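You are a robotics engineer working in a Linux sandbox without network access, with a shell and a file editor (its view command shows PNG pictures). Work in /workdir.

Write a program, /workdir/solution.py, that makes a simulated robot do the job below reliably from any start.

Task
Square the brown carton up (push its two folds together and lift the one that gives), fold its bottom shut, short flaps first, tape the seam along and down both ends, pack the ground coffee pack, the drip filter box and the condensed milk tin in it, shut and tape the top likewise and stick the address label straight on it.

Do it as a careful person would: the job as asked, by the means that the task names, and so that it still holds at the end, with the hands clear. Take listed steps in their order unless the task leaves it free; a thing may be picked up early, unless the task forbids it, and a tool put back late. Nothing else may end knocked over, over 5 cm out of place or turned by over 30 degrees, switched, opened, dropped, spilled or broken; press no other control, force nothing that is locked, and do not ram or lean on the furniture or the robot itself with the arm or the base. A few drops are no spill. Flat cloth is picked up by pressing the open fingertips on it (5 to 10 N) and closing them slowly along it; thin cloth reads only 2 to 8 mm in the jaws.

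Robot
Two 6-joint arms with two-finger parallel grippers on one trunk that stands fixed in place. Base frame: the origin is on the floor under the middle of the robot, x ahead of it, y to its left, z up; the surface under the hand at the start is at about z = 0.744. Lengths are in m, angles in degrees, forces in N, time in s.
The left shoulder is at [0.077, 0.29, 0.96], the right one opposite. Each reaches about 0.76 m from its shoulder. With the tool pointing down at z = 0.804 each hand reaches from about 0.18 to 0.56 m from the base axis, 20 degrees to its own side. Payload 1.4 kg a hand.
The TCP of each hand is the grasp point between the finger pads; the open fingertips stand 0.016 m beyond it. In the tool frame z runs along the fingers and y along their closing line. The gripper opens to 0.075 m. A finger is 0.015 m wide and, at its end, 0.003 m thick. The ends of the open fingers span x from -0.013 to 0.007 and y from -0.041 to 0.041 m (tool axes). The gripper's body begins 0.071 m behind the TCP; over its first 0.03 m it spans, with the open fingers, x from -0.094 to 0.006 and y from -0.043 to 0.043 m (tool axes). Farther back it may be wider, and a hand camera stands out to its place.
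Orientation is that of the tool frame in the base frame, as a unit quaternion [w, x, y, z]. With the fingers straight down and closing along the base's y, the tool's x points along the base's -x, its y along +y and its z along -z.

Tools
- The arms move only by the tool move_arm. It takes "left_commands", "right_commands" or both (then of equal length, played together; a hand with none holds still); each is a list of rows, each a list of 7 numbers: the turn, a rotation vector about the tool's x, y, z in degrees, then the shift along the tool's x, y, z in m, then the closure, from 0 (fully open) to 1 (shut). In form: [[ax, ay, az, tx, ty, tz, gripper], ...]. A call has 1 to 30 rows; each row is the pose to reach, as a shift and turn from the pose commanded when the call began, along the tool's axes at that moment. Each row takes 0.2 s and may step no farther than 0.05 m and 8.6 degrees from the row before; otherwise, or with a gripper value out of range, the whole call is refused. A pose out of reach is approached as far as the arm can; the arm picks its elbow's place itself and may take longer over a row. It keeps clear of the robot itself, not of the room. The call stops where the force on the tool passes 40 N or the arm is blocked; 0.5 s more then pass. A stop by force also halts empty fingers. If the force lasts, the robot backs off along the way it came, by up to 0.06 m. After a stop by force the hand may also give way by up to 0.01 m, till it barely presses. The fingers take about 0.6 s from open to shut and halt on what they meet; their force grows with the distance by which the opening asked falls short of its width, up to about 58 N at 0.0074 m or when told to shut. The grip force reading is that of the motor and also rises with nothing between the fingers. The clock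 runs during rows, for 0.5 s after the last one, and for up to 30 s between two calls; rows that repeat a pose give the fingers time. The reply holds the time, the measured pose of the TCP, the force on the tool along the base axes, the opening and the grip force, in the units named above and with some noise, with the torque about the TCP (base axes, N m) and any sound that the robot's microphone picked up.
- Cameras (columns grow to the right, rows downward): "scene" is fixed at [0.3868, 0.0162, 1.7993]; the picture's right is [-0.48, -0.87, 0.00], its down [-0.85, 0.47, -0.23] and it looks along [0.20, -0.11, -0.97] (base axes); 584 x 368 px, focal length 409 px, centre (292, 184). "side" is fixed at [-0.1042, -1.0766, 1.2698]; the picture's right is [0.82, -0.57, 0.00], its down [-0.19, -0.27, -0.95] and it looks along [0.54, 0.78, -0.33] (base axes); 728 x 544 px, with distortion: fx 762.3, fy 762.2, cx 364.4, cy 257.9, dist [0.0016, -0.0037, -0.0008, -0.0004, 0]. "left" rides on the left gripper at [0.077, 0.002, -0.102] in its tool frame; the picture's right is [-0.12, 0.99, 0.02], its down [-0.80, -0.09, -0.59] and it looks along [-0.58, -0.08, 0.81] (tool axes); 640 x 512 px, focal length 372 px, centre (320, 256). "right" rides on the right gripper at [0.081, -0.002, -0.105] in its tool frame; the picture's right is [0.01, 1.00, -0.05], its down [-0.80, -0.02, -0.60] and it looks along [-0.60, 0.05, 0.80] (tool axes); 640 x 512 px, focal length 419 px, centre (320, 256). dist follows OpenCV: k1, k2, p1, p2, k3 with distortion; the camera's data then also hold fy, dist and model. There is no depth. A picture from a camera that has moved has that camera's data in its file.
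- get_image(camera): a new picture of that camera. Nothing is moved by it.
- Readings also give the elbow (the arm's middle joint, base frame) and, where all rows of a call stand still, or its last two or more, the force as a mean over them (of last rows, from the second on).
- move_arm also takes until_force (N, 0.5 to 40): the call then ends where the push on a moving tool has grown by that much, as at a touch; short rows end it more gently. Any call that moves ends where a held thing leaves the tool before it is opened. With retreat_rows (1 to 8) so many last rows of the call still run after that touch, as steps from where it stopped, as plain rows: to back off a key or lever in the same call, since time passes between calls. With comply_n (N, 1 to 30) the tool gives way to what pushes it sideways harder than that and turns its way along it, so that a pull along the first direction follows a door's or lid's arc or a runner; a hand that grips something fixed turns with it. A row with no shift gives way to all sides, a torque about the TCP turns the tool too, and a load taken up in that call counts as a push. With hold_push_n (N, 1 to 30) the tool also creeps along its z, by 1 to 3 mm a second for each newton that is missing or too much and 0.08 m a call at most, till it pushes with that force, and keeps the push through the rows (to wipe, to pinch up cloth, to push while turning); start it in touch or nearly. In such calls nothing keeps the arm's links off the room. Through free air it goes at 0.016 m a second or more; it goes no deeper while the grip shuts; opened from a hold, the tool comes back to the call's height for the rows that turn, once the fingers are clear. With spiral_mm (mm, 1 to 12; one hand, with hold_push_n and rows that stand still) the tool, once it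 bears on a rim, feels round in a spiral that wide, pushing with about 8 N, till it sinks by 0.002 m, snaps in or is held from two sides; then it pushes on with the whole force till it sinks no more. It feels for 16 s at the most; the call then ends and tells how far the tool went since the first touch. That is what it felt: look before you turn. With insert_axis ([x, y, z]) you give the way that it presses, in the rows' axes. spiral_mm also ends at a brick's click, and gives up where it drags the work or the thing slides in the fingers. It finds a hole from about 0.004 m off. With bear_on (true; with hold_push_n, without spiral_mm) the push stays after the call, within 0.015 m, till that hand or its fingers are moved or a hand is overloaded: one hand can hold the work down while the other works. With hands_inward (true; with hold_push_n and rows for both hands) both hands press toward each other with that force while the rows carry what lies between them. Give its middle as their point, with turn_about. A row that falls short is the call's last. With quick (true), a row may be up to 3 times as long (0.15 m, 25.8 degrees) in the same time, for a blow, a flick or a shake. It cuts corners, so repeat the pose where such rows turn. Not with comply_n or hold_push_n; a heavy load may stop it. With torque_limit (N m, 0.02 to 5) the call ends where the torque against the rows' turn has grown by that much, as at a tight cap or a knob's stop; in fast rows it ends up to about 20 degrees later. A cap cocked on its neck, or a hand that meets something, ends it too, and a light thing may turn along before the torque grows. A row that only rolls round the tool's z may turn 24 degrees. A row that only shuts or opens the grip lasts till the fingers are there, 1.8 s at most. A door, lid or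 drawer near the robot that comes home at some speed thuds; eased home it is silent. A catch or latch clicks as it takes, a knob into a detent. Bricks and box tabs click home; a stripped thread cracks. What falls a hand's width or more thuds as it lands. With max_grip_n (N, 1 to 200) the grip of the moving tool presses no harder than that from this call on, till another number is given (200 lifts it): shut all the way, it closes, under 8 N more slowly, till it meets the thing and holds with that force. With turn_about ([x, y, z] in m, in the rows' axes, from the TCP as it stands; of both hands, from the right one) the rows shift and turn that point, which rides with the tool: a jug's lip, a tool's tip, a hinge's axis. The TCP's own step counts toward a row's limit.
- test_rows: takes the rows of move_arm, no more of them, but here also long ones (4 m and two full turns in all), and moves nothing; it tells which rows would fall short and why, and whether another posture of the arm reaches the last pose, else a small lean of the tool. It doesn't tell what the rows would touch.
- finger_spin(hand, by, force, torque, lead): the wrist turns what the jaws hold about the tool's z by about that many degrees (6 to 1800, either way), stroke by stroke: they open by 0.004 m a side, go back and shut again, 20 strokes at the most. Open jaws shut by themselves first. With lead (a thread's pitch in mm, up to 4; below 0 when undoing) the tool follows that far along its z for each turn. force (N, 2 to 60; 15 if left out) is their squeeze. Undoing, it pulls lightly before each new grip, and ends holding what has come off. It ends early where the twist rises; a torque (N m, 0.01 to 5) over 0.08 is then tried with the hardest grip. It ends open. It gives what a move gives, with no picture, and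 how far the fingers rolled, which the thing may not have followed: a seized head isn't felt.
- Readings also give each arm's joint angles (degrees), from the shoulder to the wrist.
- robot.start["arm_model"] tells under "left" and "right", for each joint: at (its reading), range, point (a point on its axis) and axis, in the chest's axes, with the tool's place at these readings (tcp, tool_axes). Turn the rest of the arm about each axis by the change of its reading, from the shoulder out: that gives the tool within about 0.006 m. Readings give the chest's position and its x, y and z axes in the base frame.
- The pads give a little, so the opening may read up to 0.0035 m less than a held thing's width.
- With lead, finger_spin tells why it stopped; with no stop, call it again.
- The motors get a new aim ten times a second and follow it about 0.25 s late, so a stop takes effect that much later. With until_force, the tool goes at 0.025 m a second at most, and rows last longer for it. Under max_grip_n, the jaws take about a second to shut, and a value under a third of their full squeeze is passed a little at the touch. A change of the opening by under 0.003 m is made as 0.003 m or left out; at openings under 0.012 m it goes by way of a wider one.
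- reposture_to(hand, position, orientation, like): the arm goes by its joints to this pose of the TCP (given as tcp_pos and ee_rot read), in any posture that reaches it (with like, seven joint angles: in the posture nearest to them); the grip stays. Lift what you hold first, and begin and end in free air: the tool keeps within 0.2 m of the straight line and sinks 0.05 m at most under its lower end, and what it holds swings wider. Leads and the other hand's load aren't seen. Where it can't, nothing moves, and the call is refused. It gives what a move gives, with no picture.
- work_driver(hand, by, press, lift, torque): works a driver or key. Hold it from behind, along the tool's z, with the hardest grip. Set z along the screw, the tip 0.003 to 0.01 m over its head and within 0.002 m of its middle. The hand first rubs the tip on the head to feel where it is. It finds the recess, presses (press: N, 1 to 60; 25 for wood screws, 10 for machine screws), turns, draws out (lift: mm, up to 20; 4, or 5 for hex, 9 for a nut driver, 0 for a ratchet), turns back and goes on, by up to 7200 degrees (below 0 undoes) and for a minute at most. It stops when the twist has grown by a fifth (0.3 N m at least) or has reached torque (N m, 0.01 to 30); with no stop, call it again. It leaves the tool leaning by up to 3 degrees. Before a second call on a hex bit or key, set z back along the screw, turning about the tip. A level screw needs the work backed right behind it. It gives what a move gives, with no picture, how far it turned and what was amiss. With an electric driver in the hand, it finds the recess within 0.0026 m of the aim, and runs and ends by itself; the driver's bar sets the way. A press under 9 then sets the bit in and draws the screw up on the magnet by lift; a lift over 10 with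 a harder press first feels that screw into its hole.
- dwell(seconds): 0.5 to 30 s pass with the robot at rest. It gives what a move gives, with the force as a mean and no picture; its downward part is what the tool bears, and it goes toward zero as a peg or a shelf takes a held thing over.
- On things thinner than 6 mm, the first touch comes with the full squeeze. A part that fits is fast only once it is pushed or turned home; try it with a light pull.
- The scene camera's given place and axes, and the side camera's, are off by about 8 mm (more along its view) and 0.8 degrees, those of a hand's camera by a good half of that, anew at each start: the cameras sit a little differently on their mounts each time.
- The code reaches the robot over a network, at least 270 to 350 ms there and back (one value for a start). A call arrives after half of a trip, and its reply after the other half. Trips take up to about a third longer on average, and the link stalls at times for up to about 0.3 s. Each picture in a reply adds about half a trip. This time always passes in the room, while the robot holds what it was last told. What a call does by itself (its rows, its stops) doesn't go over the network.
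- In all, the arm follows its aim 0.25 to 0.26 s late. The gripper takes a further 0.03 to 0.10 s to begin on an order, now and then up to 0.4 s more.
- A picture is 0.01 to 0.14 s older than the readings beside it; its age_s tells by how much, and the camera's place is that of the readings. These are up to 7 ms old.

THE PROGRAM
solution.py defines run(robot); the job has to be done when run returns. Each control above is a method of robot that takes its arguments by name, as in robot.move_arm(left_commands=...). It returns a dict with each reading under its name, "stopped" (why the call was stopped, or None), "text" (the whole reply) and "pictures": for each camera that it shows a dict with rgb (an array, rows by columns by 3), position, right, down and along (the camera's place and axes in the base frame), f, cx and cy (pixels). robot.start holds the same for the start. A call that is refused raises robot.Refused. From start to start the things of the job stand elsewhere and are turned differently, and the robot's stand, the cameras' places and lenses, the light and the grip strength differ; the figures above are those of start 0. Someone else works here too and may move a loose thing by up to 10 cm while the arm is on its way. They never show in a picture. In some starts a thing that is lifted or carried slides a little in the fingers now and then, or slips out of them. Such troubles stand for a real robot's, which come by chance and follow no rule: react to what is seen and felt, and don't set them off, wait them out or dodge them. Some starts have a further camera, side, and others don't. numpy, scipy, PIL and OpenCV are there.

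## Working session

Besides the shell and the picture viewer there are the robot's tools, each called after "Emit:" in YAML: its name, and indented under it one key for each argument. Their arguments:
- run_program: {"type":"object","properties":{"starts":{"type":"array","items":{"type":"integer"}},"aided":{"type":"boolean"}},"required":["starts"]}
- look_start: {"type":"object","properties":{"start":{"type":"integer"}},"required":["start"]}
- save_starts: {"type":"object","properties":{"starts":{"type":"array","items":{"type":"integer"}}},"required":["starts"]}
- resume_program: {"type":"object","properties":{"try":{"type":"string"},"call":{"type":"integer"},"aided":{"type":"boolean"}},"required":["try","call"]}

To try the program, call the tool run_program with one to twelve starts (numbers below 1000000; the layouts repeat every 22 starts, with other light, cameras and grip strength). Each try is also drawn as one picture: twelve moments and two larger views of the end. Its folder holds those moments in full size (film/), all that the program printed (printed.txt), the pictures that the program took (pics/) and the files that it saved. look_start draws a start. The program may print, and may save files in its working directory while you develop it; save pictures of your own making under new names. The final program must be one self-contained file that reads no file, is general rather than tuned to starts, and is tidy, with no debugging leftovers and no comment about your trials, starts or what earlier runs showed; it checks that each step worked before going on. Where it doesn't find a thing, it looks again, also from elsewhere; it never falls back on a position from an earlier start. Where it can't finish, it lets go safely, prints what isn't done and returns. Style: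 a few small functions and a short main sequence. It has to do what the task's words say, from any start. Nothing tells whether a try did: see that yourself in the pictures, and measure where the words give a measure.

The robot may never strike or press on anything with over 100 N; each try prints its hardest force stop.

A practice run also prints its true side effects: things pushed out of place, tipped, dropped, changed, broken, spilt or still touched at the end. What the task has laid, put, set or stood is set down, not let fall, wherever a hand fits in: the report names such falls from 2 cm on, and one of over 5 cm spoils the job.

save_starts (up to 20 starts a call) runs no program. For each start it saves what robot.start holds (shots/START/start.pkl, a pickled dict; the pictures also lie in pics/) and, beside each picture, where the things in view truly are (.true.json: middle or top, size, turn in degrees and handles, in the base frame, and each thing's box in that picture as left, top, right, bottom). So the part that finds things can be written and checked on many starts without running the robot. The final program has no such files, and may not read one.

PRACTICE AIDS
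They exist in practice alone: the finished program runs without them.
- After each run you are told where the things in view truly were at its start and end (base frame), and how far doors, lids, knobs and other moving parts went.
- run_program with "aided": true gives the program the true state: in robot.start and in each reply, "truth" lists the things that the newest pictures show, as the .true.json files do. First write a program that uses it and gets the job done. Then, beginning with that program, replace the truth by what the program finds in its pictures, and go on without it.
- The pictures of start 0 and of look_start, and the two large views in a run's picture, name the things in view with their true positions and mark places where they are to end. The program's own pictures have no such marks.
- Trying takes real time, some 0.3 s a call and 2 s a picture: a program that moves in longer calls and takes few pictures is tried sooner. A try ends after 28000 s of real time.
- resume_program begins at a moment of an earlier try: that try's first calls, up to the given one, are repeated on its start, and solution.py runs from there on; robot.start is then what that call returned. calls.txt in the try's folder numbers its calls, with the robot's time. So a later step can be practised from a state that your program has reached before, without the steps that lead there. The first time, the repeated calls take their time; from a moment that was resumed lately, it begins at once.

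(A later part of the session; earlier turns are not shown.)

View /workdir/pics/repeats091.png

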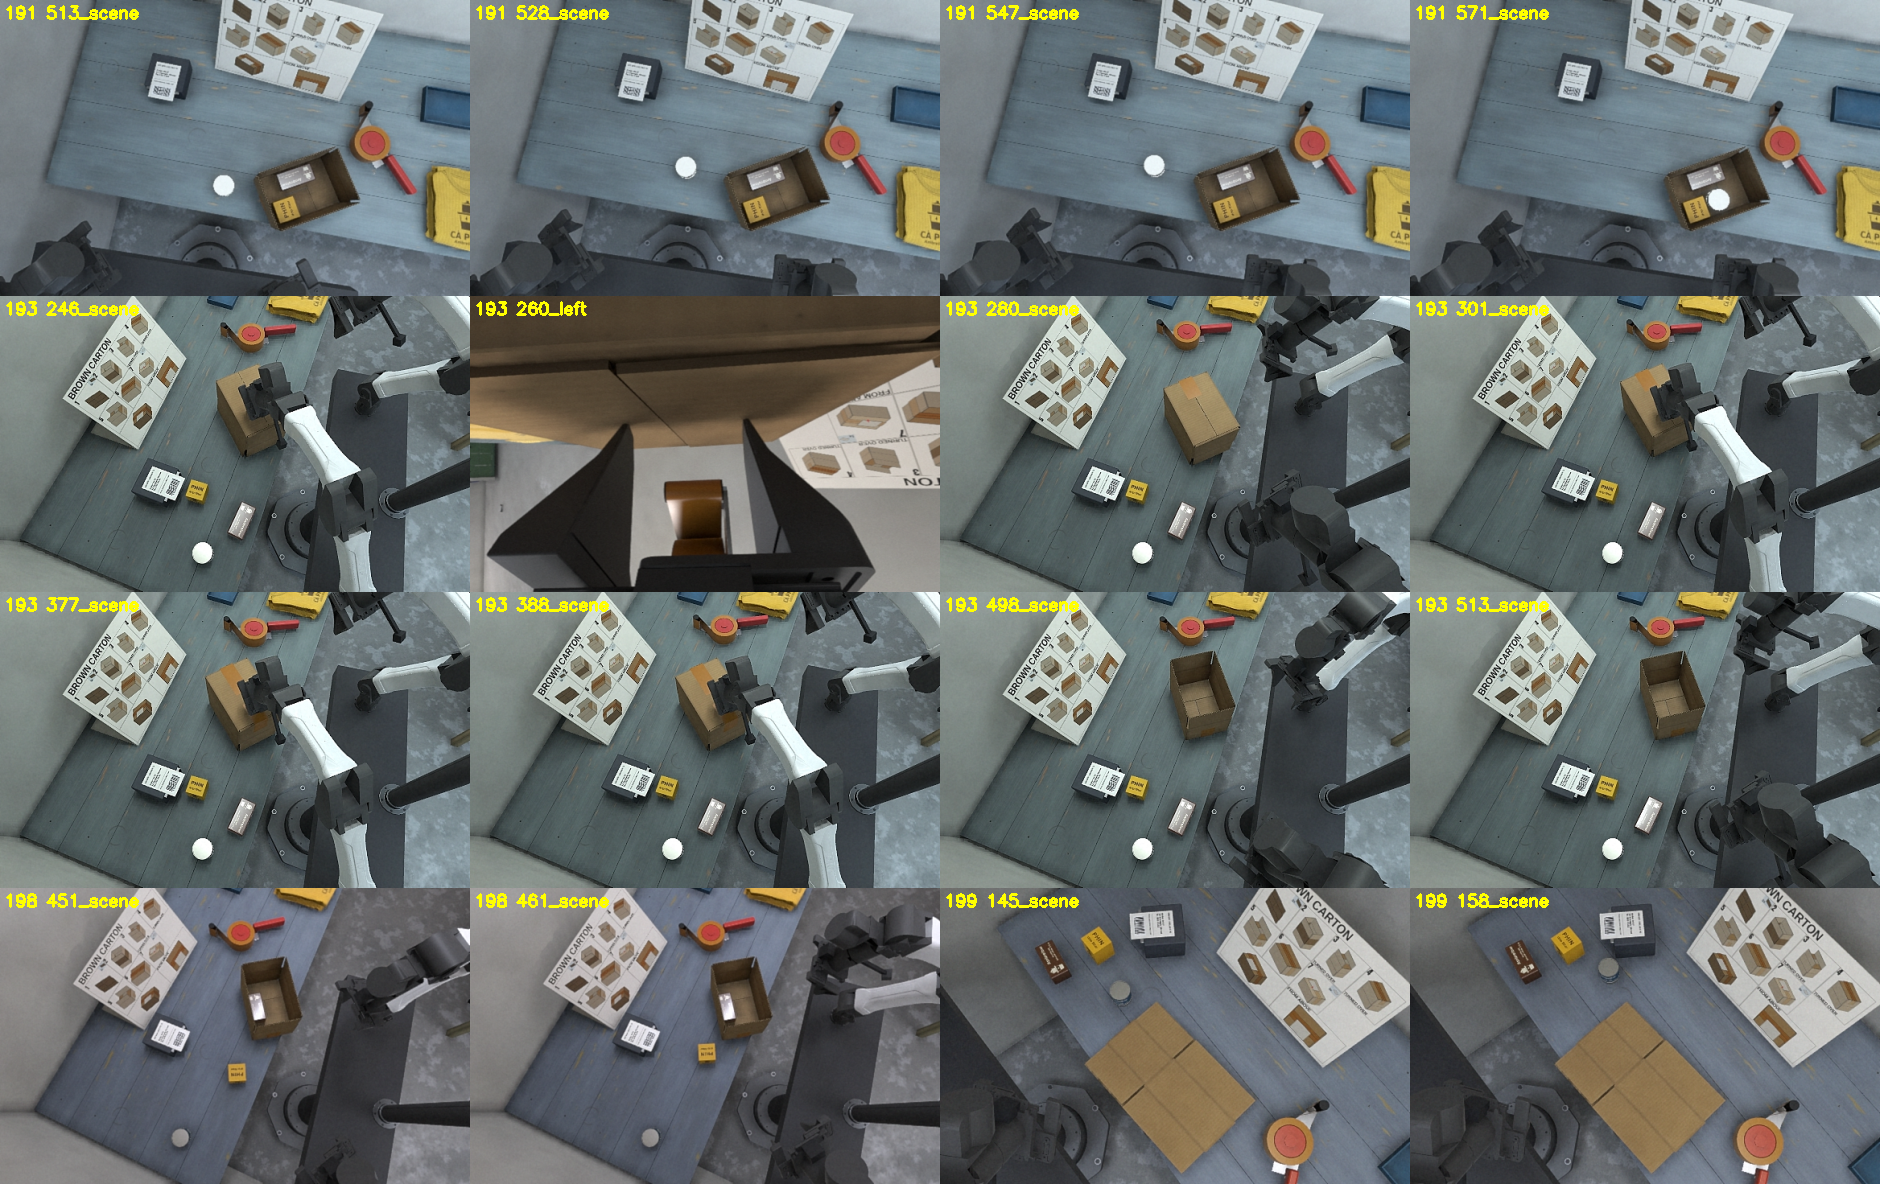

